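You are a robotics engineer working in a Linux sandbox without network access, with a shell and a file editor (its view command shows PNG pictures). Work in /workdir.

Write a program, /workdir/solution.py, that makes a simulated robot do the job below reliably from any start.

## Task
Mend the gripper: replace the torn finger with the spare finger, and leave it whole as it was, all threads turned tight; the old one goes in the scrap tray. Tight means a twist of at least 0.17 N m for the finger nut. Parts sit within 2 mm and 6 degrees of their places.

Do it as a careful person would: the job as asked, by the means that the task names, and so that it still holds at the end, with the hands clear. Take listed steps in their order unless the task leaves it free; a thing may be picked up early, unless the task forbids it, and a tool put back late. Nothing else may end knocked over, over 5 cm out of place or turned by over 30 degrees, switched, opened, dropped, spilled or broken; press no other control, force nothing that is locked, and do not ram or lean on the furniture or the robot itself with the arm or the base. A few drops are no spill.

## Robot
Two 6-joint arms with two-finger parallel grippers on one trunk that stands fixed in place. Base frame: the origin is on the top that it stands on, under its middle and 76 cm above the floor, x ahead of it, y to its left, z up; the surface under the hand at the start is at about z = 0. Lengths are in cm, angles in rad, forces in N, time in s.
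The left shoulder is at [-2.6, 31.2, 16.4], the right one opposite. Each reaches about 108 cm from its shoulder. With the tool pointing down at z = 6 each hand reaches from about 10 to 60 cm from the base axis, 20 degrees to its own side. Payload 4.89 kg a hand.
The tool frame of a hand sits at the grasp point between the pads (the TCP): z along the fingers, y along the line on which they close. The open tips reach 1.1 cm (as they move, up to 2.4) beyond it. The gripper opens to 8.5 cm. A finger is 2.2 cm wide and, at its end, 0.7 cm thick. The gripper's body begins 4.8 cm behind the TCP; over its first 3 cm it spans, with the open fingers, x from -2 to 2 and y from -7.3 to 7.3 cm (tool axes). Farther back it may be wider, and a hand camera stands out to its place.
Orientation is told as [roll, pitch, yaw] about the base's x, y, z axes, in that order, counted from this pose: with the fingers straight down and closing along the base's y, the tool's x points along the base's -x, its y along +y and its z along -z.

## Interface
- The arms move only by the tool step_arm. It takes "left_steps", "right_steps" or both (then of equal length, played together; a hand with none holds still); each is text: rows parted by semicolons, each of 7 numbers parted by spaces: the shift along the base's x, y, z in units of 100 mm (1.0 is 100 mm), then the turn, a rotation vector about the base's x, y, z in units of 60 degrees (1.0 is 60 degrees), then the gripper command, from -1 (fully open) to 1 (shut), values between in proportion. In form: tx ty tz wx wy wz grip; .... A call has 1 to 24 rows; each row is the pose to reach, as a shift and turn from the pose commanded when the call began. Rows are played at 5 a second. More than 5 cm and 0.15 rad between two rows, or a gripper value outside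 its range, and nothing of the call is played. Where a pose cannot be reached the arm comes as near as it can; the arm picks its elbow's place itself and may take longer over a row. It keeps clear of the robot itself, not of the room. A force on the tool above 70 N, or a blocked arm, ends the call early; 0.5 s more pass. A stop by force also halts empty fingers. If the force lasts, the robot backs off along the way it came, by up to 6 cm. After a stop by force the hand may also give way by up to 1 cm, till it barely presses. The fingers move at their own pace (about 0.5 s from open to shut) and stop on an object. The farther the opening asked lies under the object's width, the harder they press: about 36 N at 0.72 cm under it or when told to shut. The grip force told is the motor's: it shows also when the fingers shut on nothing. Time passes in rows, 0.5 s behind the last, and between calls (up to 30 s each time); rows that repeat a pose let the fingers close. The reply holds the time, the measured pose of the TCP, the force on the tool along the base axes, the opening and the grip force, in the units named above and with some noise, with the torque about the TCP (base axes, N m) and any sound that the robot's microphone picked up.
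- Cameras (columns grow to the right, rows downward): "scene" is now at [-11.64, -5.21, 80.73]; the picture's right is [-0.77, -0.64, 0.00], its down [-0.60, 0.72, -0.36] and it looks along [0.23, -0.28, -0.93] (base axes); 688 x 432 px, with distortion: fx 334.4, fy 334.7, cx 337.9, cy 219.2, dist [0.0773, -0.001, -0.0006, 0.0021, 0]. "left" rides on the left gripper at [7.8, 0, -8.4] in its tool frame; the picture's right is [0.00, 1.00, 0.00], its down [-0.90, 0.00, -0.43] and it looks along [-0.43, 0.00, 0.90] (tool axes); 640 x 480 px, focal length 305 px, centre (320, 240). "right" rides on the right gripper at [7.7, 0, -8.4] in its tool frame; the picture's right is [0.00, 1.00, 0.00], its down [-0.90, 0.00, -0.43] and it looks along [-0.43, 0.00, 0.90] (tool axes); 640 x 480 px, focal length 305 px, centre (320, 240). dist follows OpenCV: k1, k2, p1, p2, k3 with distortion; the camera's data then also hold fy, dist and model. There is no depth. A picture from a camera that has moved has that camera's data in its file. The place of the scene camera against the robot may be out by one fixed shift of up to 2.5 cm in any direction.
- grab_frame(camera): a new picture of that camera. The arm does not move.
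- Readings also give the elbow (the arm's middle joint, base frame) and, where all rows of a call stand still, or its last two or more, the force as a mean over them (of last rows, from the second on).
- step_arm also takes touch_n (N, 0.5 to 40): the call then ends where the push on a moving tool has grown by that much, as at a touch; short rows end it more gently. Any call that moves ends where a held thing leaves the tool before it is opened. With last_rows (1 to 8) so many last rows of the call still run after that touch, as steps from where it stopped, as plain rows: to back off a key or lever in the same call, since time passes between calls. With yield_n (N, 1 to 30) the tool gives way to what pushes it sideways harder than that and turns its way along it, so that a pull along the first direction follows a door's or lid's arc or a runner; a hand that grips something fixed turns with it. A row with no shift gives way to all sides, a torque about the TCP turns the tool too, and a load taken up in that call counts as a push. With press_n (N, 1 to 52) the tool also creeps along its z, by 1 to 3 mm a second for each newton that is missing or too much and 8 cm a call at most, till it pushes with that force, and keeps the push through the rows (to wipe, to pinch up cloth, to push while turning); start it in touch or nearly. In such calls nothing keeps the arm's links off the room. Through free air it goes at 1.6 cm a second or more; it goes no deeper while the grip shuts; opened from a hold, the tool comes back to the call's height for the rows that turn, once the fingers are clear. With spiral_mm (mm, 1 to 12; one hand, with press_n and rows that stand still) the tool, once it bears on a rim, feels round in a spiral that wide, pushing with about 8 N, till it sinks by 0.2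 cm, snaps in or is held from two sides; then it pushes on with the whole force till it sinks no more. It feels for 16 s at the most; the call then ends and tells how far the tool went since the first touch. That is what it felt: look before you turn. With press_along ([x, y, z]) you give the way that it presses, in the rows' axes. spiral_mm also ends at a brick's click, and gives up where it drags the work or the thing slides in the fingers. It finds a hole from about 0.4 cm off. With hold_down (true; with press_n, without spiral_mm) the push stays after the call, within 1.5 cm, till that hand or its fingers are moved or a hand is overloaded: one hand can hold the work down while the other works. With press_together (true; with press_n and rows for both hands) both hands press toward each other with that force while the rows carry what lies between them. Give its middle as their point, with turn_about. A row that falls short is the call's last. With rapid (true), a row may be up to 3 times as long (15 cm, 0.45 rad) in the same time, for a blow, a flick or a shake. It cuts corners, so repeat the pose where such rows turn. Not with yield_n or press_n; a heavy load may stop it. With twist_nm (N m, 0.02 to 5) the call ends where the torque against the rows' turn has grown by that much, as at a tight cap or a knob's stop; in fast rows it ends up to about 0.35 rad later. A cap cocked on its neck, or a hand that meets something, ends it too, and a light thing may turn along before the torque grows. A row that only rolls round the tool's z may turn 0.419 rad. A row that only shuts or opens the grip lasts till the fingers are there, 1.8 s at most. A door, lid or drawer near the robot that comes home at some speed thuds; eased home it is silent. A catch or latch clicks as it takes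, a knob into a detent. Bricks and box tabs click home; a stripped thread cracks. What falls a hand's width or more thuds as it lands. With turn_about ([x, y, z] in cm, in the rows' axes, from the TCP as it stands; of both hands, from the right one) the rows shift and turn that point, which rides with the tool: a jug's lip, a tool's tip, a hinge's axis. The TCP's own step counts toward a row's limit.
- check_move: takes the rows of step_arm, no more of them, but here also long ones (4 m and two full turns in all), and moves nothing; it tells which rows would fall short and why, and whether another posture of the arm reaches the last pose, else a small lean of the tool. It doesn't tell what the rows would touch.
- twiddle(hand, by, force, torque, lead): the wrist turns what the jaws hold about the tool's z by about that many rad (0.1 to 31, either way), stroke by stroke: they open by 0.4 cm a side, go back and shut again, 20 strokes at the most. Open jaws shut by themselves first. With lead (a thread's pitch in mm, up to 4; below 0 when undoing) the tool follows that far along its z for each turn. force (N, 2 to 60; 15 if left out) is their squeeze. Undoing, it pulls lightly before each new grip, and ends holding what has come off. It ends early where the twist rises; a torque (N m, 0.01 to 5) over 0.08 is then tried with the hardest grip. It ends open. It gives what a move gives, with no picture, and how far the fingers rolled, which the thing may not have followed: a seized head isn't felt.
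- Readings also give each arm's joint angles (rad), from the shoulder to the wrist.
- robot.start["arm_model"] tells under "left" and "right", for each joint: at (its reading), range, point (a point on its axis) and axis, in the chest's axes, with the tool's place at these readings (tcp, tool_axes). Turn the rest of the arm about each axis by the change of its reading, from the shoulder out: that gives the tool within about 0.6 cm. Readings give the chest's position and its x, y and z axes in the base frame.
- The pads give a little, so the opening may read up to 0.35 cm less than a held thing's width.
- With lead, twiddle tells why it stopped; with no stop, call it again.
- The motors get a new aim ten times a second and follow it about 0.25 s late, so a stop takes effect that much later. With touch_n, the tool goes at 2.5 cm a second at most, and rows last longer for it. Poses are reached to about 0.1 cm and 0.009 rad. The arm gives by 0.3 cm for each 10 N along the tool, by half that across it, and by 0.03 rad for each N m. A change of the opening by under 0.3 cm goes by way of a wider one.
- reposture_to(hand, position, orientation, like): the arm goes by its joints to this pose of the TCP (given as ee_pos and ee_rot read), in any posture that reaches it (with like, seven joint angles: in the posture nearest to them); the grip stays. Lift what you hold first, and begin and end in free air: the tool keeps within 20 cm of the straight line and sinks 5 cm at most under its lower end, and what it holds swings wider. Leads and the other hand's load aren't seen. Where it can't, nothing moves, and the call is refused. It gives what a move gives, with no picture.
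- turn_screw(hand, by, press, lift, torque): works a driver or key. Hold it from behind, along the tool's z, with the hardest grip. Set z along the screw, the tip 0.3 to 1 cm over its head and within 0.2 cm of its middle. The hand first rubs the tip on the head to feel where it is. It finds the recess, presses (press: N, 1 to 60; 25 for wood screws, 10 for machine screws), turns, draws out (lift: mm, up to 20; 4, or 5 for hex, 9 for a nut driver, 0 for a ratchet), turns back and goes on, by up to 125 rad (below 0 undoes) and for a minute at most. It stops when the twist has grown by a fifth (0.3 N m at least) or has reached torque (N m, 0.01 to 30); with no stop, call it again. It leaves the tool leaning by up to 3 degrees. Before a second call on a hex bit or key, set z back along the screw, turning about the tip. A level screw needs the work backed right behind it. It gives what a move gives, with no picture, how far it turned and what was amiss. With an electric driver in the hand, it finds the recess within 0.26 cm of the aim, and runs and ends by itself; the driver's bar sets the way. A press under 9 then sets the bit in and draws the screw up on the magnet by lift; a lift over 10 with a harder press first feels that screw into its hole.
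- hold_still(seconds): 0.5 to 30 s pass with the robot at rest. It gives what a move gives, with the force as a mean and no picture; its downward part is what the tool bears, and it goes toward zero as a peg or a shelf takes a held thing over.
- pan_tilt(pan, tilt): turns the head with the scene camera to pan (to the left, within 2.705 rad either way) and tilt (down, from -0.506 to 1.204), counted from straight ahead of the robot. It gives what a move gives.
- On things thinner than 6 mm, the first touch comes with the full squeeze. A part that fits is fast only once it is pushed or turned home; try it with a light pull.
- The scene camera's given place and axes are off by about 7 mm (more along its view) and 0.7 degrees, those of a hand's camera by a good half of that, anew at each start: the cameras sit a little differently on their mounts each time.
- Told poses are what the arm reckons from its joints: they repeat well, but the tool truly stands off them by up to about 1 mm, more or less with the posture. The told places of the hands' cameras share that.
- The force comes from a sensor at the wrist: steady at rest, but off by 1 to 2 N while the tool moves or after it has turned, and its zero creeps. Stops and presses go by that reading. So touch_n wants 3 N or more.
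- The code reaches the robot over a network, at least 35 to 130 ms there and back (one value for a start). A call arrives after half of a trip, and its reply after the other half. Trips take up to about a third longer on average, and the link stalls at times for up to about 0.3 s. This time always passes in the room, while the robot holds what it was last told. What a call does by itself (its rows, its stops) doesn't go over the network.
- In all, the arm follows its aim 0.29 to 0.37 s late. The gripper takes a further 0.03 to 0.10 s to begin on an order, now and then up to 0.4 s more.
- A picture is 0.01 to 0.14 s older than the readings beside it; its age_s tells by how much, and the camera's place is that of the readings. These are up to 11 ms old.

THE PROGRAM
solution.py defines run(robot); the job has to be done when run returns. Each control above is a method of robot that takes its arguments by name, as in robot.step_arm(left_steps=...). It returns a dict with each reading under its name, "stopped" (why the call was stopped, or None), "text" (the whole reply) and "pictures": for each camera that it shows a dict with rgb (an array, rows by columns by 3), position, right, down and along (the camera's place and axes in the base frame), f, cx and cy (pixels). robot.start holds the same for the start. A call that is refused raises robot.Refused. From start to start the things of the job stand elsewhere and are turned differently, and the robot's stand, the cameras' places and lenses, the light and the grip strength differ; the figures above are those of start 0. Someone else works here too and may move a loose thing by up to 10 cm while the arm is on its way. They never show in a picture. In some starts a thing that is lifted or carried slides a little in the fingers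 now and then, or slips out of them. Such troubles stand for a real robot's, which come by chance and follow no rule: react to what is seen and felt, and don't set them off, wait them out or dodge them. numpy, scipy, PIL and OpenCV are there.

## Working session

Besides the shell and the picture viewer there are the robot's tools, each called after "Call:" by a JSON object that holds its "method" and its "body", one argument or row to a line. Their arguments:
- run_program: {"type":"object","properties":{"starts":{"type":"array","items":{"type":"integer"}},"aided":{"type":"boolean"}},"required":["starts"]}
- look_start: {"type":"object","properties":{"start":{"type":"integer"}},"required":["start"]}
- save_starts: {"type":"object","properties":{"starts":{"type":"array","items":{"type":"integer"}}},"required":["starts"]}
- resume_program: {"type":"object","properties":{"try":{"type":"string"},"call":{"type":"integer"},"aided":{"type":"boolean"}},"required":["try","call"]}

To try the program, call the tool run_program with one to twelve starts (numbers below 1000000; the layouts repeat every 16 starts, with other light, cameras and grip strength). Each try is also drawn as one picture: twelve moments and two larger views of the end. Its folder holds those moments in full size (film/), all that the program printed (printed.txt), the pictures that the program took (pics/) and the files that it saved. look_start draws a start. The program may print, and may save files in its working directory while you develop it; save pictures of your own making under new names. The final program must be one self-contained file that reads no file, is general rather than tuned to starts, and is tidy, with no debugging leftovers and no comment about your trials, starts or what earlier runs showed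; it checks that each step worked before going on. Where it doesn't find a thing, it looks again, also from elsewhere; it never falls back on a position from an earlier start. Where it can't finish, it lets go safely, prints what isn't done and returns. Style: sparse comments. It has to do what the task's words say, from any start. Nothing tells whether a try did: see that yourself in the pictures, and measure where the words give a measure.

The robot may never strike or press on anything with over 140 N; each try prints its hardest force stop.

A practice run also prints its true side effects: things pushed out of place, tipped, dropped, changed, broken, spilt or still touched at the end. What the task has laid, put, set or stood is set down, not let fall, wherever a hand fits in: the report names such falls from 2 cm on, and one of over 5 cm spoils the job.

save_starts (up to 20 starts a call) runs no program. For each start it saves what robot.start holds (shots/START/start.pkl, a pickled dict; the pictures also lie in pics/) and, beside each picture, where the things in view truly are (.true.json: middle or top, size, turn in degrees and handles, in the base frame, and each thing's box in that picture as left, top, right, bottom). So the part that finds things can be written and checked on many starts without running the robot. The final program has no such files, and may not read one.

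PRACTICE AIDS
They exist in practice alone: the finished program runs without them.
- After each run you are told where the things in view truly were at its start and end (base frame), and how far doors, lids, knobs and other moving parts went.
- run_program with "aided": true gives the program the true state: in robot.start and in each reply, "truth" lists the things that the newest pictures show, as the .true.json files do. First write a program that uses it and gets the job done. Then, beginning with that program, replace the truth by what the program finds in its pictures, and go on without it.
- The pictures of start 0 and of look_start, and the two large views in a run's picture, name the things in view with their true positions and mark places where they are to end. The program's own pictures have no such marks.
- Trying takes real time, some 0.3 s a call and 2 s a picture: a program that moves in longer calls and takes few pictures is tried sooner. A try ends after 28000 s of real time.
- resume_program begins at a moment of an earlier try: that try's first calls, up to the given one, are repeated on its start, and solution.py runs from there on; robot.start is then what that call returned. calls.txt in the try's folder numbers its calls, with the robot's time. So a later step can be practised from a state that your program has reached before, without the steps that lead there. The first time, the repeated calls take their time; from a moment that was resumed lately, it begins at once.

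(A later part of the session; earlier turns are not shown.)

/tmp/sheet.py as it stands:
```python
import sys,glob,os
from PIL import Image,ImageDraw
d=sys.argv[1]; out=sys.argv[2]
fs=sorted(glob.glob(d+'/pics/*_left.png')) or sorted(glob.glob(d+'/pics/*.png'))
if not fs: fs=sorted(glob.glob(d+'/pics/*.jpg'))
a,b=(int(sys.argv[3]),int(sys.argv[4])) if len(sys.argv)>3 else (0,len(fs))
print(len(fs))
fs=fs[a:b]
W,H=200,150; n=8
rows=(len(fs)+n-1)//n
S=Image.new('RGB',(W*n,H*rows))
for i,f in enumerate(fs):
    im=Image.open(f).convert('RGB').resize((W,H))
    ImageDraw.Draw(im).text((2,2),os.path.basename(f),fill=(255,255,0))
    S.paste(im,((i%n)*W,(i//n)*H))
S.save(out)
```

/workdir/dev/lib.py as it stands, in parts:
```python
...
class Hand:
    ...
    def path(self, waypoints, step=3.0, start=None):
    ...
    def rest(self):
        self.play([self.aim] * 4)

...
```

Call:
{"method": "run_program", "body": {
  "starts": [539,422,700,701,702,703,704,705,706,707,708,709]
}}

```text
start 539: the program ran to its end; ended at 617 s after 193 calls; force stops 0; side effects: none; picture: runs/039_start539/film.png
truly, at the start (base frame, cm): gripper finger middle [14.0, -12.0, 9.0], turned 90.0 degrees; spare finger middle [7.8, -23.3, 2.4], turned -90.0 degrees; finger nut middle [14.0, -9.9, 9.0], turned -90.0 degrees; finger nut middle [14.0, -22.1, 9.0], turned -90.0 degrees; torn finger middle [14.0, -20.1, 9.0], turned -90.0 degrees; scrap top [12.8, 2.5, 0.4], turned -90.0 degrees; yellow jar lid middle [51.1, -4.4, 8.5], turned -90.0 degrees; washer jar middle [51.1, -4.4, 4.8], turned -90.0 degrees; steel washer middle [51.1, -4.5, 1.5], turned -30.0 degrees; steel washer middle [51.1, -4.4, 1.2], turned -50.0 degrees; steel washer middle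 [51.1, -4.5, 0.9], turned -70.0 degrees; steel washer middle [51.1, -4.4, 0.6], turned -90.0 degrees; coupler pack middle [58.3, -10.4, 2.0], turned -124.0 degrees; pen pot middle [55.0, -22.0, 4.9], turned -90.0 degrees; sticky note pad middle [41.0, 1.1, 0.9], turned -70.0 degrees; aa battery middle [45.0, -19.8, 0.7], turned 0.0 degrees
truly, at the end (base frame, cm): gripper finger middle [14.0, -12.0, 9.0], turned 90.0 degrees; spare finger middle [14.0, -20.1, 9.0], turned -90.0 degrees; finger nut middle [14.0, -9.9, 9.0], turned -108.0 degrees; finger nut middle [14.0, -22.1, 9.0], turned 68.0 degrees; torn finger middle [12.6, 2.6, 2.8], turned -90.0 degrees; scrap top [12.8, 2.5, 0.4], turned -90.0 degrees; scrap tray middle [12.8, 2.5, 1.4], turned -90.0 degrees; eraser middle [25.0, -7.0, 0.6], turned -110.0 degrees; marker pen middle [26.0, -20.0, 0.9], turned -78.0 degrees; small screwdriver middle [36.3, 5.6, 0.7], turned -53.0 degrees; yellow jar lid middle [51.1, -4.4, 8.5], turned -90.0 degrees; washer jar middle [51.1, -4.4, 4.8], turned -90.0 degrees; aa battery middle [45.0, -19.8, 0.7], turned 0.0 degrees; sponge middle [27.0, -37.0, 1.6]

start 422: the program ran to its end; ended at 640 s after 256 calls; force stops 0; side effects: none; picture: runs/039_start422/film.png
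truly, at the start (base frame, cm): gripper finger middle [14.0, -7.0, 9.0], turned 90.0 degrees; spare finger middle [13.1, -22.4, 2.4], turned -172.0 degrees; finger nut middle [14.0, -4.9, 9.0], turned -90.0 degrees; finger nut middle [14.0, -17.1, 9.0], turned -90.0 degrees; torn finger middle [14.0, -15.1, 9.0], turned -90.0 degrees; scrap top [12.8, 7.5, 0.4], turned -90.0 degrees; yellow jar lid middle [51.2, 0.6, 8.5], turned -90.0 degrees; washer jar middle [51.2, 0.6, 4.8], turned -90.0 degrees; steel washer middle [51.1, 0.5, 1.5], turned -30.0 degrees; coupler pack middle [58.3, -5.4, 2.0], turned -124.0 degrees; pen pot middle [55.0, -17.0, 4.9], turned -90.0 degrees; sticky note pad middle [41.0, 6.1, 0.9], turned -70.0 degrees; parts bag middle [65.6, -9.9, 5.6]; yellow pencil middle [46.4, 7.4, 0.4], turned -92.0 degrees; aa battery middle [45.0, -14.8, 0.7], turned 0.0 degrees; parts carton middle [65.2, -3.4, 4.6], turned -124.0 degrees
truly, at the end (base frame, cm): gripper finger middle [14.0, -7.0, 9.0], turned 90.0 degrees; spare finger middle [14.0, -15.1, 9.0], turned -89.0 degrees; finger nut middle [14.0, -4.9, 9.0], turned -109.0 degrees; finger nut middle [14.0, -17.1, 9.0], turned 93.0 degrees; torn finger middle [12.8, 7.5, 2.8], turned -91.0 degrees; scrap top [12.8, 7.5, 0.4], turned -90.0 degrees; scrap tray middle [12.8, 7.5, 1.4], turned -90.0 degrees; eraser middle [25.0, -2.0, 0.6], turned -110.0 degrees; marker pen middle [26.0, -15.0, 0.9], turned -78.0 degrees; small screwdriver middle [36.3, 10.6, 0.7], turned -53.0 degrees; sticky note pad middle [41.0, 6.1, 0.9], turned -70.0 degrees; yellow jar lid middle [51.2, 0.6, 8.5], turned -90.0 degrees; washer jar middle [51.2, 0.6, 4.8], turned -90.0 degrees; aa battery middle [45.0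, -14.8, 0.7], turned 0.0 degrees; sponge middle [27.0, -32.0, 1.6]; steel washer middle [51.1, 0.5, 1.5], turned -30.0 degrees
truly, parts that move: preheater dial turns from 0 (shut) to 180 (open) degrees: 0 at the start, 0 to 0 on the way, 0 at the end

start 700: the program ran to its end; ended at 598 s after 186 calls; force stops 0; side effects: none; picture: runs/039_start700/film.png
truly, at the start (base frame, cm): gripper finger middle [14.0, -7.0, 9.0], turned 90.0 degrees; spare finger middle [-1.3, -14.4, 2.4], turned 158.0 degrees; finger nut middle [14.0, -4.9, 9.0], turned -90.0 degrees; finger nut middle [14.0, -17.1, 9.0], turned -90.0 degrees; torn finger middle [14.0, -15.1, 9.0], turned -90.0 degrees; scrap top [12.8, 7.5, 0.4], turned -90.0 degrees; yellow jar lid middle [51.2, 0.6, 8.5], turned -90.0 degrees; washer jar middle [51.2, 0.6, 4.8], turned -90.0 degrees; preheater dial middle [47.3, -45.5, 2.7], turned to 0.0 degrees (shut 0.0, open 180.0); aa battery middle [45.0, -14.8, 0.7], turned 0.0 degrees; sticky note pad middle [41.0, 6.1, 0.9], turned -70.0 degrees; steel washer middle [51.1, 0.5, 1.5], turned -30.0 degrees; steel washer middle [51.2, 0.6, 1.2], turned -50.0 degrees; steel washer middle [51.2, 0.5, 0.9], turned -70.0 degrees; aa battery middle [44.6, -18.2, 0.7], turned 5.0 degrees; eraser middle [25.0, -2.0, 0.6], turned -110.0 degrees
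truly, at the end (base frame, cm): gripper finger middle [14.0, -7.0, 9.0], turned 90.0 degrees; spare finger middle [14.0, -15.0, 9.0], turned -90.0 degrees; finger nut middle [14.0, -4.9, 9.0], turned -109.0 degrees; finger nut middle [14.0, -17.1, 9.0], turned 61.0 degrees; torn finger middle [12.9, 7.4, 2.8], turned -89.0 degrees; scrap top [12.8, 7.5, 0.4], turned -90.0 degrees; scrap tray middle [12.8, 7.5, 1.4], turned -90.0 degrees; eraser middle [25.0, -2.0, 0.6], turned -110.0 degrees; marker pen middle [26.0, -15.0, 0.9], turned -78.0 degrees; small screwdriver middle [36.3, 10.6, 0.7], turned -53.0 degrees; yellow jar lid middle [51.2, 0.6, 8.5], turned -90.0 degrees; washer jar middle [51.2, 0.6, 4.8], turned -90.0 degrees; aa battery middle [45.0, -14.8, 0.7], turned 0.0 degrees; sponge middle [27.0, -32.0, 1.6]
truly, parts that move: preheater dial turns from 0 (shut) to 180 (open) degrees: 0 at the start, 0 to 0 on the way, 0 at the end

start 701: the program ran to its end; ended at 618 s after 196 calls; force stops 0; side effects: none; picture: runs/039_start701/film.png
truly, at the start (base frame, cm): gripper finger middle [14.0, -7.0, 9.0], turned 90.0 degrees; spare finger middle [5.6, -9.0, 2.4], turned 153.0 degrees; finger nut middle [14.0, -4.9, 9.0], turned -90.0 degrees; finger nut middle [14.0, -17.1, 9.0], turned -90.0 degrees; torn finger middle [14.0, -15.1, 9.0], turned -90.0 degrees; scrap top [13.9, 3.2, 0.4], turned -96.0 degrees; yellow jar lid middle [51.2, 0.6, 8.5], turned -90.0 degrees; flux remover bottle middle [28.0, -48.0, 11.2], turned 110.0 degrees; preheater dial middle [47.3, -45.5, 2.7], turned to 0.0 degrees (shut 0.0, open 180.0); washer jar middle [51.2, 0.6, 4.8], turned -90.0 degrees; circuit board middle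 [39.0, -40.0, 0.7], turned -94.0 degrees; aa battery middle [45.0, -14.8, 0.7], turned 0.0 degrees; sticky note pad middle [41.0, 6.1, 0.9], turned -70.0 degrees; steel washer middle [51.1, 0.5, 1.5], turned -30.0 degrees; aa battery middle [44.6, -18.2, 0.7], turned 5.0 degrees; steel washer middle [51.2, 0.6, 1.2], turned -50.0 degrees
truly, at the end (base frame, cm): gripper finger middle [14.0, -7.0, 9.0], turned 90.0 degrees; spare finger middle [14.0, -15.1, 9.0], turned -90.0 degrees; finger nut middle [14.0, -4.9, 9.0], turned -112.0 degrees; finger nut middle [14.0, -17.1, 9.0], turned -8.0 degrees; torn finger middle [14.0, 3.3, 2.8], turned -90.0 degrees; scrap top [13.9, 3.2, 0.4], turned -96.0 degrees; scrap tray middle [13.9, 3.2, 1.4], turned -96.0 degrees; eraser middle [25.0, -2.0, 0.6], turned -110.0 degrees; marker pen middle [26.0, -15.0, 0.9], turned -78.0 degrees; small screwdriver middle [36.3, 10.6, 0.7], turned -53.0 degrees; sponge middle [27.0, -32.0, 1.6]; aa battery middle [45.0, -14.8, 0.7], turned 0.0 degrees; aa battery middle [44.6, -18.2, 0.7], turned 5.0 degrees; aa battery middle [44.2, -21.2, 0.7], turned 10.0 degrees
truly, parts that move: preheater dial turns from 0 (shut) to 180 (open) degrees: 0 at the start, 0 to 0 on the way, 0 at the end

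start 702: the program ran to its end; ended at 576 s after 162 calls; force stops 0; side effects: none; picture: runs/039_start702/film.png
truly, at the start (base frame, cm): gripper finger middle [14.0, -6.9, 9.0], turned 90.0 degrees; spare finger middle [0.6, -27.0, 2.4], turned 78.0 degrees; finger nut middle [14.0, -4.9, 9.0], turned -90.0 degrees; finger nut middle [14.0, -17.1, 9.0], turned -90.0 degrees; torn finger middle [14.0, -15.1, 9.0], turned -90.0 degrees; scrap top [12.8, 7.5, 0.4], turned -90.0 degrees; yellow jar lid middle [51.2, 0.6, 8.5], turned -90.0 degrees; flux remover bottle trigger middle [29.0, -50.9, 18.0], turned to -0.0 degrees (shut 0.0, open 20.0); washer jar middle [51.2, 0.6, 4.8], turned -90.0 degrees; pen pot middle [55.0, -17.0, 4.9], turned -90.0 degrees; aa battery middle [45.0, -14.8, 0.7], turned 0.0 degrees; steel washer middle [51.1, 0.5, 1.5], turned -30.0 degrees; coupler pack middle [58.3, -5.4, 2.0], turned -124.0 degrees; aa battery middle [44.6, -18.2, 0.7], turned 5.0 degrees; parts bag middle [65.6, -9.8, 5.6]; aa battery middle [44.3, -21.2, 0.7], turned 10.0 degrees
truly, at the end (base frame, cm): gripper finger middle [14.0, -6.9, 9.0], turned 90.0 degrees; spare finger middle [14.0, -15.1, 9.0], turned -90.0 degrees; finger nut middle [14.0, -4.9, 9.0], turned -110.0 degrees; finger nut middle [14.0, -17.1, 9.0], turned 58.0 degrees; torn finger middle [12.6, 7.6, 2.8], turned -90.0 degrees; scrap top [12.8, 7.5, 0.4], turned -90.0 degrees; scrap tray middle [12.8, 7.5, 1.4], turned -90.0 degrees; eraser middle [25.0, -2.0, 0.6], turned -110.0 degrees; marker pen middle [26.0, -15.0, 0.9], turned -78.0 degrees; small screwdriver middle [36.3, 10.6, 0.7], turned -53.0 degrees; sticky note pad middle [41.0,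 6.1, 0.9], turned -70.0 degrees; yellow jar lid middle [51.2, 0.6, 8.5], turned -90.0 degrees; washer jar middle [51.2, 0.6, 4.8], turned -90.0 degrees; aa battery middle [45.0, -14.8, 0.7], turned 0.0 degrees; sponge middle [27.0, -32.0, 1.6]; steel washer middle [51.1, 0.5, 1.5], turned -30.0 degrees
truly, parts that move: flux remover bottle trigger turns from 0 (shut) to 20 (open) degrees: -0 at the start, -0 to -0 on the way, -0 at the end

start 703: the program ran to its end; ended at 554 s after 162 calls; force stops 0; side effects: none; picture: runs/039_start703/film.png
truly, at the start (base frame, cm): gripper finger middle [14.0, -6.9, 9.0], turned 90.0 degrees; spare finger middle [0.0, -19.9, 2.4], turned 150.0 degrees; finger nut middle [14.0, -4.9, 9.0], turned -90.0 degrees; finger nut middle [14.0, -17.1, 9.0], turned -90.0 degrees; torn finger middle [14.0, -15.1, 9.0], turned -90.0 degrees; scrap top [12.8, 7.5, 0.4], turned -90.0 degrees; yellow jar lid middle [51.2, 0.6, 8.5], turned -90.0 degrees; flux remover bottle trigger middle [29.0, -50.9, 18.0], turned to -0.0 degrees (shut 0.0, open 20.0); washer jar middle [51.2, 0.6, 4.8], turned -90.0 degrees; parts bag middle [65.6, -9.8, 5.6]; parts carton middle [65.2, -3.4, 4.6], turned -124.0 degrees; coupler pack middle [58.3, -5.4, 2.0], turned -124.0 degrees; parts bag middle [69.3, -0.7, 4.2]; steel washer middle [51.1, 0.5, 1.5], turned -30.0 degrees; belt pack middle [64.1, 3.3, 2.0], turned -123.0 degrees; pen pot middle [55.0, -17.0, 4.9], turned -90.0 degrees
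truly, at the end (base frame, cm): gripper finger middle [14.0, -6.9, 9.0], turned 90.0 degrees; spare finger middle [14.0, -15.0, 9.0], turned -90.0 degrees; finger nut middle [14.0, -4.9, 9.0], turned -107.0 degrees; finger nut middle [14.0, -17.1, 9.0], turned -70.0 degrees; torn finger middle [12.8, 7.5, 2.8], turned -90.0 degrees; scrap top [12.8, 7.5, 0.4], turned -90.0 degrees; scrap tray middle [12.8, 7.5, 1.4], turned -90.0 degrees; eraser middle [25.0, -2.0, 0.6], turned -110.0 degrees; marker pen middle [26.0, -15.0, 0.9], turned -78.0 degrees; small screwdriver middle [36.3, 10.6, 0.7], turned -53.0 degrees; yellow jar lid middle [51.2, 0.6, 8.5], turned -90.0 degrees; washer jar middle [51.2, 0.6, 4.8], turned -90.0 degrees; aa battery middle [45.0, -14.8, 0.7], turned 0.0 degrees; sponge middle [27.0, -32.0, 1.6]; steel washer middle [51.1, 0.5, 1.5], turned -30.0 degrees
truly, parts that move: flux remover bottle trigger turns from 0 (shut) to 20 (open) degrees: -0 at the start, -0 to -0 on the way, -0 at the end

start 704: the program ran to its end; ended at 593 s after 171 calls; force stops 0; side effects: none; picture: runs/039_start704/film.png
truly, at the start (base frame, cm): gripper finger middle [14.0, -12.0, 9.0], turned 90.0 degrees; spare finger middle [2.6, -27.1, 2.4], turned -158.0 degrees; finger nut middle [14.0, -9.9, 9.0], turned -90.0 degrees; finger nut middle [14.0, -22.1, 9.0], turned -90.0 degrees; torn finger middle [14.0, -20.1, 9.0], turned -90.0 degrees; scrap top [12.8, 2.5, 0.4], turned -90.0 degrees; yellow jar lid middle [51.1, -4.4, 8.5], turned -90.0 degrees; flux remover bottle middle [28.0, -53.0, 11.2], turned 110.0 degrees; washer jar middle [51.1, -4.4, 4.8], turned -90.0 degrees; preheater dial middle [47.3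, -50.5, 2.7], turned to 0.0 degrees (shut 0.0, open 180.0); parts carton middle [65.2, -8.4, 4.6], turned -124.0 degrees; parts bag middle [69.3, -5.8, 4.2]; belt pack middle [64.1, -1.7, 2.0], turned -124.0 degrees; parts bag middle [65.6, -14.9, 5.6]; steel washer middle [51.1, -4.5, 1.5], turned -30.0 degrees; steel washer middle [51.1, -4.4, 1.2], turned -50.0 degrees
truly, at the end (base frame, cm): gripper finger middle [14.0, -12.0, 9.0], turned 90.0 degrees; spare finger middle [14.0, -20.1, 9.0], turned -90.0 degrees; finger nut middle [14.0, -9.9, 9.0], turned -107.0 degrees; finger nut middle [14.0, -22.1, 9.0], turned 62.0 degrees; torn finger middle [12.7, 2.5, 2.8], turned -90.0 degrees; scrap top [12.8, 2.5, 0.4], turned -90.0 degrees; scrap tray middle [12.8, 2.5, 1.4], turned -90.0 degrees; eraser middle [25.0, -7.0, 0.6], turned -110.0 degrees; marker pen middle [26.0, -20.0, 0.9], turned -78.0 degrees; small screwdriver middle [36.3, 5.6, 0.7], turned -53.0 degrees; yellow jar lid middle [51.1, -4.4, 8.5], turned -90.0 degrees; washer jar middle [51.1, -4.4, 4.8], turned -90.0 degrees; aa battery middle [45.0, -19.8, 0.7], turned 0.0 degrees; sponge middle [27.0, -37.0, 1.6]
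truly, parts that move: preheater dial turns from 0 (shut) to 180 (open) degrees: 0 at the start, 0 to 0 on the way, 0 at the end

start 705: the program ran to its end; ended at 563 s after 170 calls; force stops 0; side effects: none; picture: runs/039_start705/film.png
truly, at the start (base frame, cm): gripper finger middle [14.0, -7.0, 9.0], turned 90.0 degrees; spare finger middle [12.9, -27.4, 2.4], turned 162.0 degrees; finger nut middle [14.0, -4.9, 9.0], turned -90.0 degrees; finger nut middle [14.0, -17.1, 9.0], turned -90.0 degrees; torn finger middle [14.0, -15.1, 9.0], turned -90.0 degrees; scrap top [12.8, 7.5, 0.4], turned -90.0 degrees; yellow jar lid middle [51.2, 0.6, 8.5], turned -90.0 degrees; preheater dial middle [47.3, -45.5, 2.7], turned to 0.0 degrees (shut 0.0, open 180.0); washer jar middle [51.2, 0.6, 4.8], turned -90.0 degrees; sticky note pad middle [41.0, 6.1, 0.9], turned -70.0 degrees; circuit board middle [39.0, -40.0, 0.7], turned -94.0 degrees; steel washer middle [51.1, 0.5, 1.5], turned -30.0 degrees; yellow pencil middle [46.4, 7.4, 0.4], turned -92.0 degrees; driver bit middle [42.9, 10.1, 0.3], turned -88.0 degrees; small screwdriver middle [36.3, 10.6, 0.7], turned -53.0 degrees; eraser middle [25.0, -2.0, 0.6], turned -110.0 degrees
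truly, at the end (base frame, cm): gripper finger middle [14.0, -7.0, 9.0], turned 90.0 degrees; spare finger middle [14.0, -15.1, 9.0], turned -90.0 degrees; finger nut middle [14.0, -4.9, 9.0], turned -107.0 degrees; finger nut middle [14.0, -17.1, 9.0], turned 45.0 degrees; torn finger middle [12.8, 7.5, 2.8], turned -90.0 degrees; scrap top [12.8, 7.5, 0.4], turned -90.0 degrees; scrap tray middle [12.8, 7.5, 1.4], turned -90.0 degrees; eraser middle [25.0, -2.0, 0.6], turned -110.0 degrees; marker pen middle [26.0, -15.0, 0.9], turned -78.0 degrees; small screwdriver middle [36.3, 10.6, 0.7], turned -53.0 degrees; yellow jar lid middle [51.2, 0.6, 8.5], turned -90.0 degrees; washer jar middle [51.2, 0.6, 4.8], turned -90.0 degrees; aa battery middle [45.0, -14.8, 0.7], turned 0.0 degrees; sponge middle [27.0, -32.0, 1.6]; steel washer middle [51.1, 0.5, 1.5], turned -30.0 degrees
truly, parts that move: preheater dial turns from 0 (shut) to 180 (open) degrees: 0 at the start, 0 to 0 on the way, 0 at the end

start 706: the program ran to its end; ended at 606 s after 178 calls; force stops 0; side effects: none; picture: runs/039_start706/film.png
truly, at the start (base frame, cm): gripper finger middle [14.0, -16.9, 9.0], turned 90.0 degrees; spare finger middle [8.3, -19.5, 2.4], turned -77.0 degrees; finger nut middle [14.0, -14.9, 9.0], turned -90.0 degrees; finger nut middle [14.0, -27.1, 9.0], turned -90.0 degrees; torn finger middle [14.0, -25.1, 9.0], turned -90.0 degrees; scrap top [12.8, -2.5, 0.4], turned -90.0 degrees; yellow jar lid middle [51.2, -9.4, 8.5], turned -90.0 degrees; parts bag middle [65.6, -19.8, 5.6]; pen pot middle [55.0, -27.0, 4.9], turned -90.0 degrees; pulley pack middle [66.0, -20.5, 2.8], turned -123.0 degrees; charger plus contact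 middle [59.7, -35.0, 2.4], slid to -0.0 (shut 0.0, open 0.2); washer jar middle [51.2, -9.4, 4.8], turned -90.0 degrees; charger minus contact middle [54.7, -35.0, 2.4], slid to -0.0 (shut 0.0, open 0.2); cell charger middle [58.0, -35.0, 1.2], turned -90.0 degrees; parts carton middle [65.2, -13.4, 4.6], turned -124.0 degrees; yellow pencil middle [46.4, -2.6, 0.4], turned -92.0 degrees
truly, at the end (base frame, cm): gripper finger middle [14.0, -16.9, 9.0], turned 90.0 degrees; spare finger middle [14.0, -25.1, 9.0], turned -90.0 degrees; finger nut middle [14.0, -14.9, 9.0], turned -108.0 degrees; finger nut middle [14.0, -27.1, 9.0], turned 63.0 degrees; torn finger middle [12.8, -2.5, 2.8], turned -89.0 degrees; scrap top [12.8, -2.5, 0.4], turned -90.0 degrees; scrap tray middle [12.8, -2.5, 1.4], turned -90.0 degrees; eraser middle [25.0, -12.0, 0.6], turned -110.0 degrees; marker pen middle [26.0, -25.0, 0.9], turned -78.0 degrees; small screwdriver middle [36.3, 0.6, 0.7], turned -53.0 degrees; aa battery middle [45.0, -24.8, 0.7], turned 0.0 degrees; sponge middle [27.0, -42.0, 1.6]
truly, parts that move: charger plus contact slides from 0 (shut) to 2 (open) mm: -0 at the start, -0 to -0 on the way, -0 at the end; charger minus contact slides from 0 (shut) to 2 (open) mm: -0 at the start, -0 to -0 on the way, -0 at the end

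start 707: the program ran to its end; ended at 952 s after 334 calls; force stops 0; side effects: none; picture: runs/039_start707/film.png
truly, at the start (base frame, cm): gripper finger middle [14.0, -7.0, 9.0], turned 90.0 degrees; spare finger middle [12.2, -25.5, 2.4], turned 82.0 degrees; finger nut middle [14.0, -4.9, 9.0], turned -90.0 degrees; finger nut middle [14.0, -17.1, 9.0], turned -90.0 degrees; torn finger middle [14.0, -15.1, 9.0], turned -90.0 degrees; scrap top [12.8, 7.5, 0.4], turned -90.0 degrees; flux remover bottle middle [28.0, -48.0, 11.2], turned 110.0 degrees; preheater dial middle [47.3, -45.5, 2.7], turned to 0.0 degrees (shut 0.0, open 180.0); circuit board middle [39.0, -40.0, 0.7], turned -94.0 degrees; yellow jar lid middle [51.2, 0.6, 8.5], turned -90.0 degrees; washer jar middle [51.2, 0.6, 4.8], turned -90.0 degrees; circuit board middle [39.0, -29.0, 0.7], turned -84.0 degrees; aa battery middle [45.0, -14.8, 0.7], turned 0.0 degrees; sponge middle [27.0, -32.0, 1.6]; pen pot middle [55.0, -17.0, 4.9], turned -90.0 degrees; aa battery middle [44.6, -18.2, 0.7], turned 5.0 degrees
truly, at the end (base frame, cm): gripper finger middle [14.0, -7.0, 9.0], turned 90.0 degrees; spare finger middle [14.0, -15.1, 9.0], turned -90.0 degrees; finger nut middle [14.0, -4.9, 9.0], turned -111.0 degrees; finger nut middle [14.0, -17.1, 9.0], turned 60.0 degrees; torn finger middle [12.8, 7.6, 2.8], turned -90.0 degrees; scrap top [12.8, 7.5, 0.4], turned -90.0 degrees; scrap tray middle [12.8, 7.5, 1.4], turned -90.0 degrees; eraser middle [25.0, -2.0, 0.6], turned -110.0 degrees; marker pen middle [26.0, -15.0, 0.9], turned -78.0 degrees; small screwdriver middle [36.3, 10.6, 0.7], turned -53.0 degrees; sticky note pad middle [41.0,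 6.1, 0.9], turned -70.0 degrees; yellow pencil middle [46.4, 7.4, 0.4], turned -92.0 degrees; yellow jar lid middle [51.2, 0.6, 8.5], turned -90.0 degrees; washer jar middle [51.2, 0.6, 4.8], turned -90.0 degrees; aa battery middle [45.0, -14.8, 0.7], turned 0.0 degrees; sponge middle [27.0, -32.0, 1.6]
truly, parts that move: preheater dial turns from 0 (shut) to 180 (open) degrees: 0 at the start, 0 to 0 on the way, 0 at the end; charger minus contact slides from 0 (shut) to 2 (open) mm: -0 at the start, -0 to -0 on the way, -0 at the end; charger plus contact slides from 0 (shut) to 2 (open) mm: -0 at the start, -0 to -0 on the way, -0 at the end

start 708: the program ran to its end; ended at 662 s after 316 calls; force stops 0; side effects: none; picture: runs/039_start708/film.png
truly, at the start (base frame, cm): gripper finger middle [14.0, -12.0, 9.0], turned 90.0 degrees; spare finger middle [18.3, -30.9, 2.4], turned -151.0 degrees; finger nut middle [14.0, -9.9, 9.0], turned -90.0 degrees; finger nut middle [14.0, -22.1, 9.0], turned -90.0 degrees; torn finger middle [14.0, -20.1, 9.0], turned -90.0 degrees; scrap top [12.8, 2.5, 0.4], turned -90.0 degrees; yellow jar lid middle [51.1, -4.4, 8.5], turned -90.0 degrees; preheater dial middle [47.3, -50.5, 2.7], turned to 0.0 degrees (shut 0.0, open 180.0); washer jar middle [51.1, -4.4, 4.8], turned -90.0 degrees; sticky note pad middle [41.0, 1.1, 0.9], turned -70.0 degrees; steel washer middle [51.1, -4.5, 1.5], turned -30.0 degrees; yellow pencil middle [46.4, 2.4, 0.4], turned -92.0 degrees; driver bit middle [42.9, 5.1, 0.3], turned -88.0 degrees; small screwdriver middle [36.3, 5.6, 0.7], turned -53.0 degrees; eraser middle [25.0, -7.0, 0.6], turned -110.0 degrees; circuit board middle [39.0, -45.0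, 0.7], turned -94.0 degrees
truly, at the end (base frame, cm): gripper finger middle [14.0, -12.0, 9.0], turned 90.0 degrees; spare finger middle [14.0, -20.1, 9.0], turned -90.0 degrees; finger nut middle [14.0, -9.9, 9.0], turned -113.0 degrees; finger nut middle [14.0, -22.1, 9.0], turned 140.0 degrees; torn finger middle [12.7, 2.6, 2.8], turned -90.0 degrees; scrap top [12.8, 2.5, 0.4], turned -90.0 degrees; scrap tray middle [12.8, 2.5, 1.4], turned -90.0 degrees; eraser middle [25.0, -7.0, 0.6], turned -110.0 degrees; marker pen middle [26.0, -20.0, 0.9], turned -78.0 degrees; small screwdriver middle [36.3, 5.6, 0.7], turned -53.0 degrees; yellow jar lid middle [51.1, -4.4, 8.5], turned -90.0 degrees; aa battery middle [45.0, -19.8, 0.7], turned 0.0 degrees; sponge middle [27.0, -37.0, 1.6]
truly, parts that move: preheater dial turns from 0 (shut) to 180 (open) degrees: 0 at the start, 0 to 0 on the way, 0 at the end

start 709: the program ran to its end; ended at 608 s after 187 calls; force stops 0; side effects: none; picture: runs/039_start709/film.png
truly, at the start (base frame, cm): gripper finger middle [14.0, -7.0, 9.0], turned 90.0 degrees; spare finger middle [4.7, -13.3, 2.4], turned 27.0 degrees; finger nut middle [14.0, -4.9, 9.0], turned -90.0 degrees; finger nut middle [14.0, -17.1, 9.0], turned -90.0 degrees; torn finger middle [14.0, -15.1, 9.0], turned -90.0 degrees; scrap top [12.8, 7.5, 0.4], turned -90.0 degrees; yellow jar lid middle [51.2, 0.6, 8.5], turned -90.0 degrees; washer jar middle [51.2, 0.6, 4.8], turned -90.0 degrees; preheater dial middle [47.3, -45.5, 2.7], turned to 0.0 degrees (shut 0.0, open 180.0); sticky note pad middle [41.0, 6.1, 0.9], turned -70.0 degrees; steel washer middle [51.1, 0.5, 1.5], turned -30.0 degrees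; yellow pencil middle [46.4, 7.4, 0.4], turned -92.0 degrees; flux remover bottle middle [28.0, -48.0, 11.2], turned 110.0 degrees; aa battery middle [45.0, -14.8, 0.7], turned 0.0 degrees; eraser middle [25.0, -2.0, 0.6], turned -110.0 degrees; driver bit middle [42.9, 10.1, 0.3], turned -88.0 degrees
truly, at the end (base frame, cm): gripper finger middle [14.0, -7.0, 9.0], turned 90.0 degrees; spare finger middle [14.0, -15.0, 9.0], turned -90.0 degrees; finger nut middle [14.0, -4.9, 9.0], turned -106.0 degrees; finger nut middle [14.0, -17.1, 9.0], turned -29.0 degrees; torn finger middle [12.8, 7.5, 2.8], turned -90.0 degrees; scrap top [12.8, 7.5, 0.4], turned -90.0 degrees; scrap tray middle [12.8, 7.5, 1.4], turned -90.0 degrees; eraser middle [25.0, -2.0, 0.6], turned -110.0 degrees; marker pen middle [26.0, -15.0, 0.9], turned -78.0 degrees; small screwdriver middle [36.3, 10.6, 0.7], turned -53.0 degrees; sticky note pad middle [41.0, 6.1, 0.9], turned -70.0 degrees; yellow jar lid middle [51.2, 0.6, 8.5], turned -90.0 degrees; washer jar middle [51.2, 0.6, 4.8], turned -90.0 degrees; aa battery middle [45.0, -14.8, 0.7], turned 0.0 degrees; sponge middle [27.0, -32.0, 1.6]; steel washer middle [51.1, 0.5, 1.5], turned -30.0 degrees
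truly, parts that move: preheater dial turns from 0 (shut) to 180 (open) degrees: 0 at the start, 0 to 0 on the way, 0 at the end
```

```bash
cd /workdir && cmp solution.py dev/final_v3.py && cmp solution.py runs/039_start709/solution.py && echo same; for s in 700 701 702 703 704 705 706 707 708 709; do echo -n "$s:$(ls runs/039_start$s/pics | grep -c '_left.png')/$(wc -c < runs/039_start$s/printed.txt) "; done; echo; sed -i 's/W,H=256,192; n=6/W,H=200,150; n=8/' /tmp/sheet.py; python3 /tmp/sheet.py runs/039_start707 /tmp/s707.png 8 80; python3 /tmp/sheet.py runs/039_start708 /tmp/s708.png 8 80
```

```text
same
700:33/0 701:35/0 702:29/0 703:30/0 704:33/0 705:31/0 706:33/0 707:66/0 708:45/0 709:34/0 
66
45
```

View /tmp/s707.png

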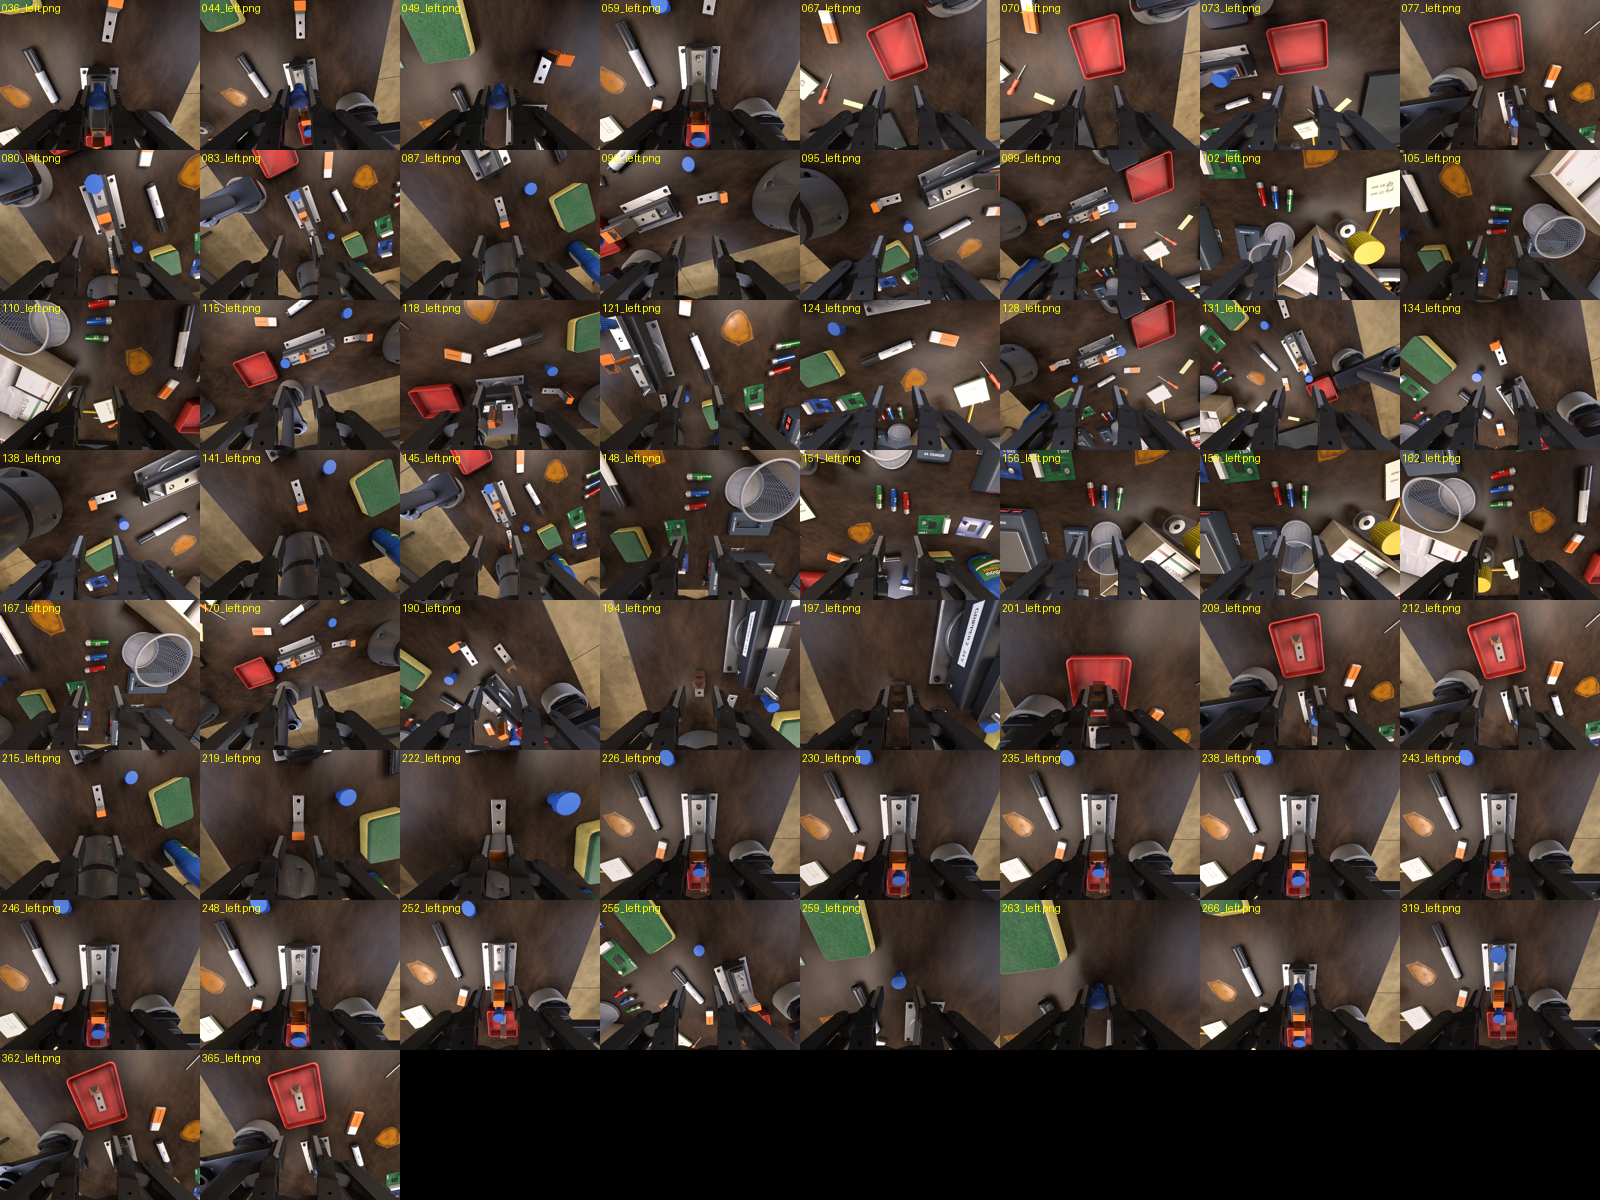

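View /tmp/s708.png

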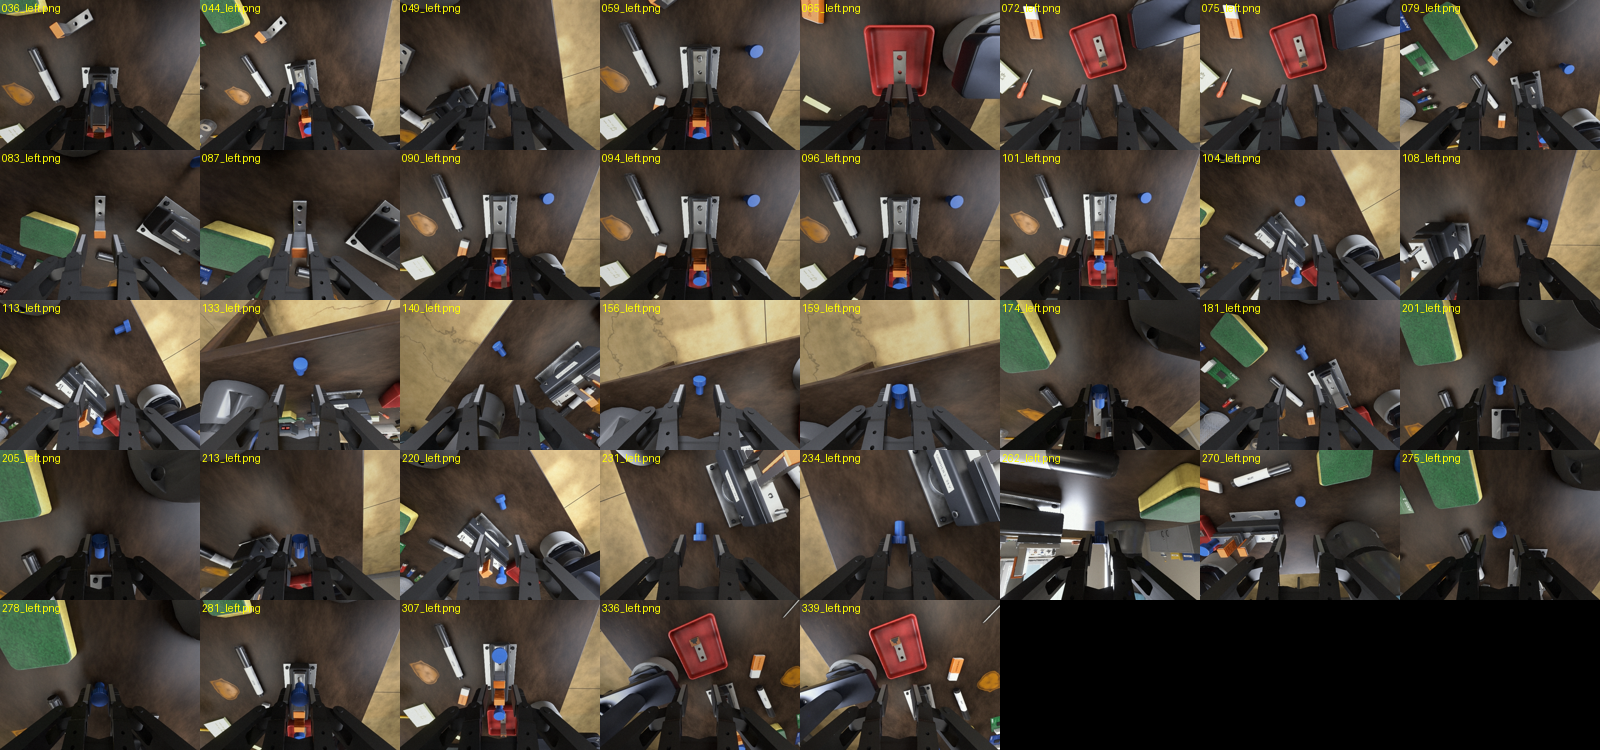

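```bash
cd /workdir && python3 - <<'E'
import glob,os
from PIL import Image,ImageDraw
W,H,n=160,120,11
tiles=[]
for s in (700,701,704,706,709,539,422):
    fs=sorted(glob.glob(f'runs/039_start{s}/pics/*_left.png'))[11:-3]
    row=[(s,f) for f in fs]; row+=[None]*(-len(row)%n); tiles+=row
S=Image.new('RGB',(W*n,H*(len(tiles)//n)))
for i,t in enumerate(tiles):
    if t:
        im=Image.open(t[1]).convert('RGB').resize((W,H)); ImageDraw.Draw(im).text((2,2),f'{t[0]}/{os.path.basename(t[1])[:3]}',fill=(255,255,0)); S.paste(im,((i%n)*W,(i//n)*H))
S.save('/tmp/rest.png'); print(S.size)
E
```

```text
(1760, 1800)
```

View /tmp/rest.png

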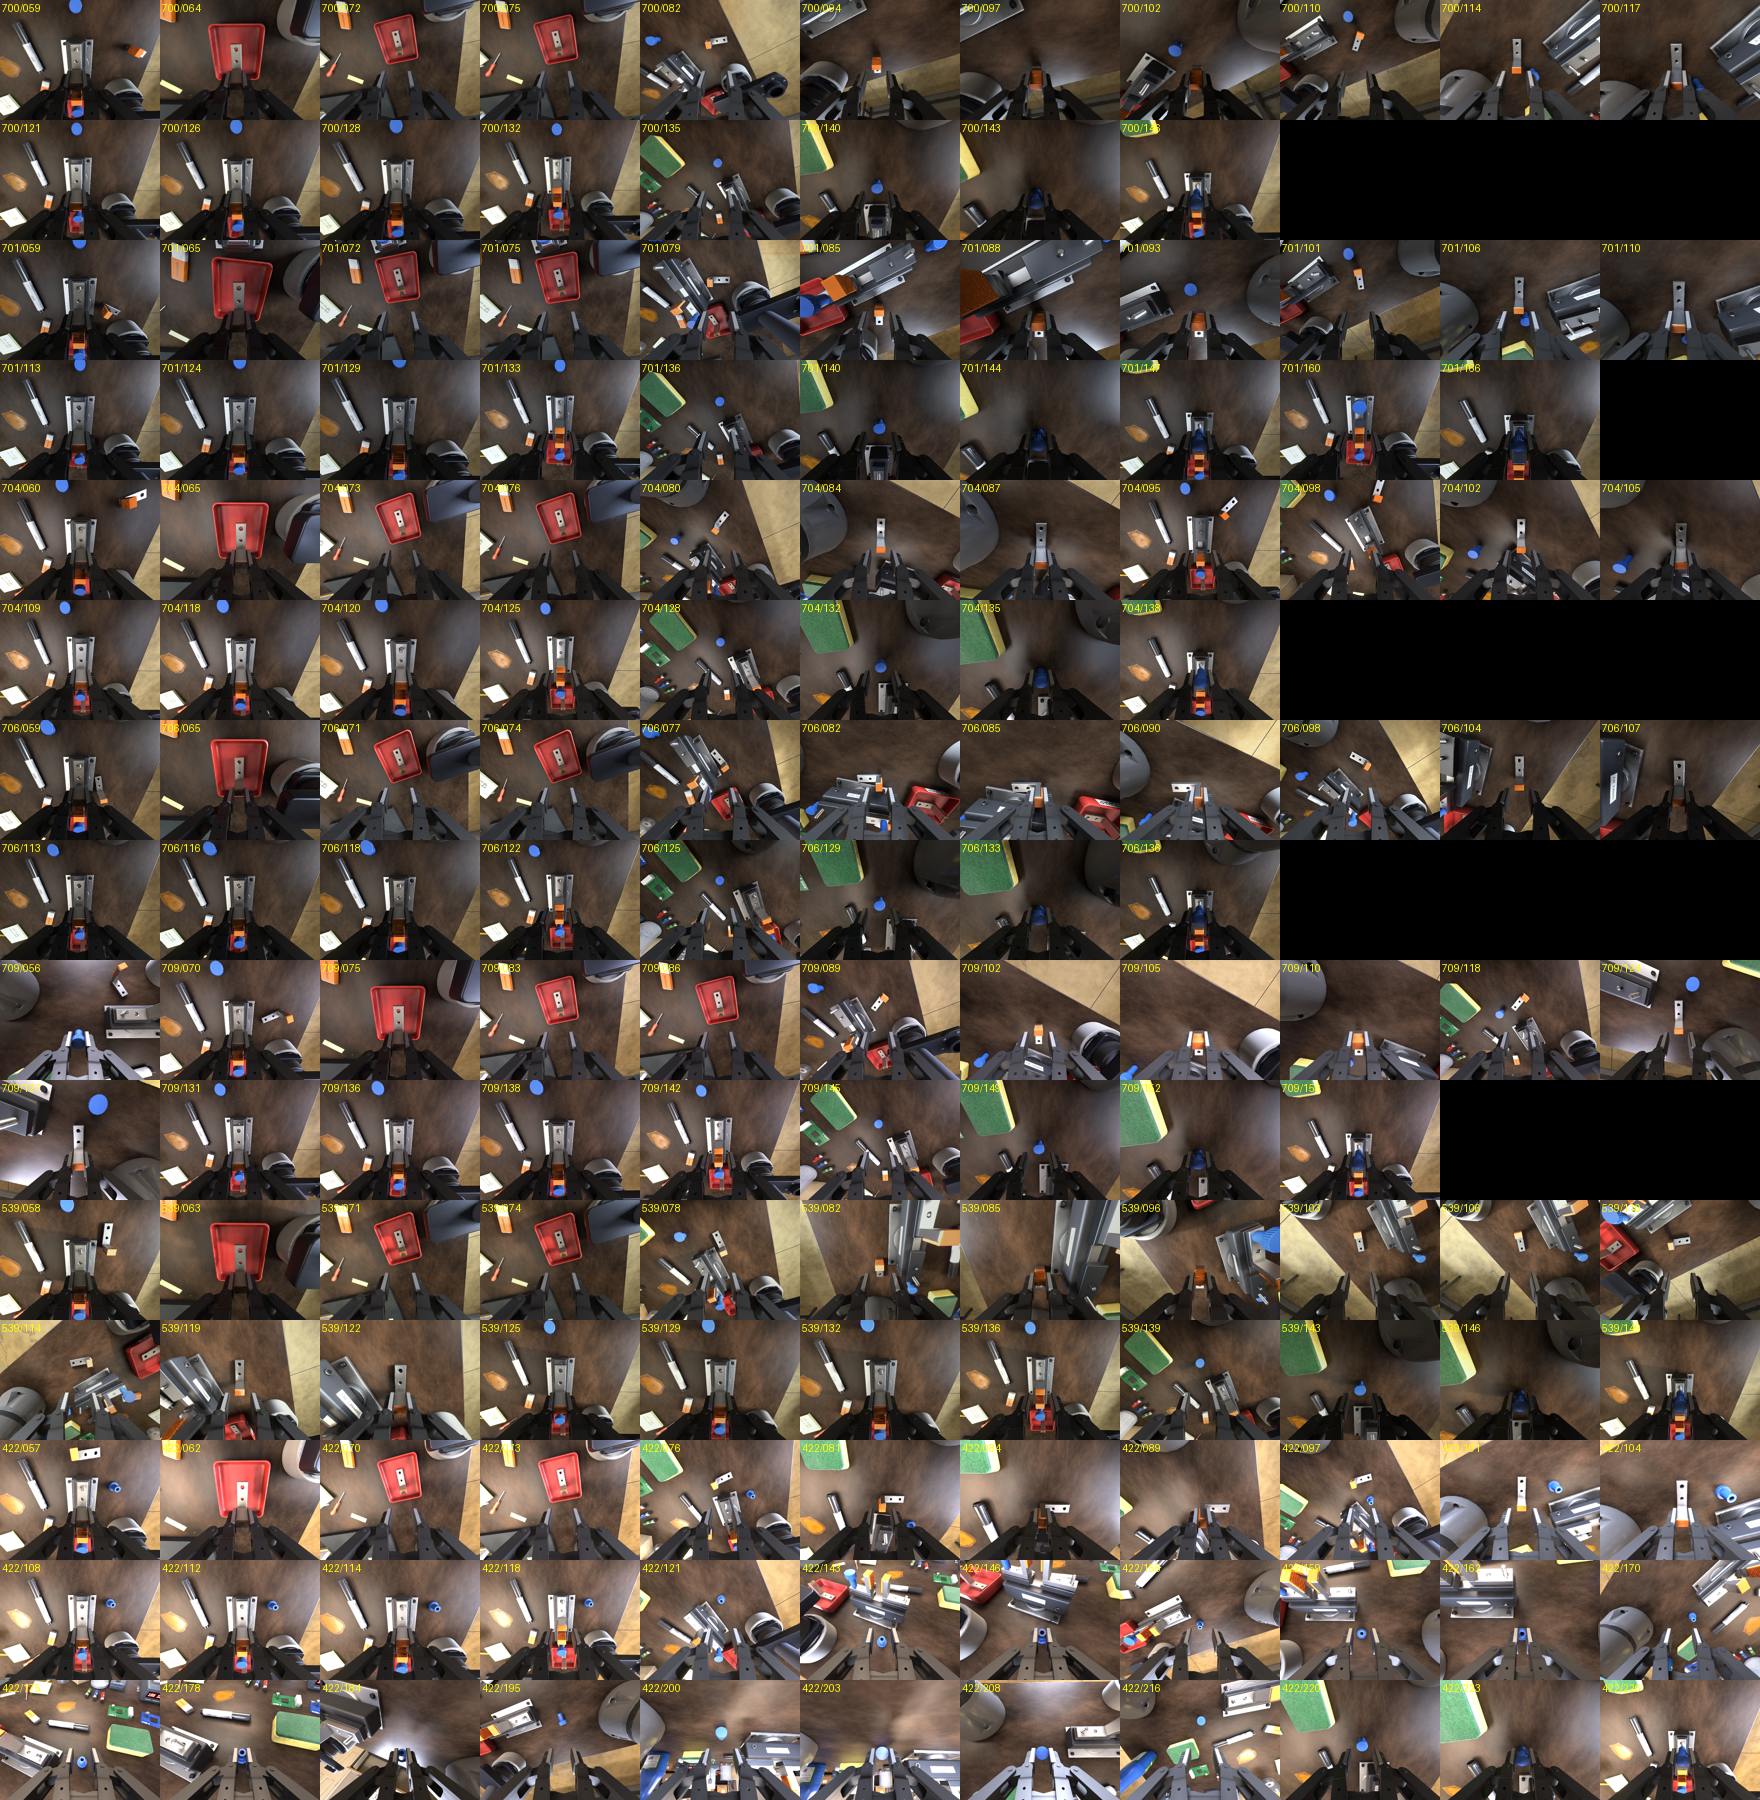

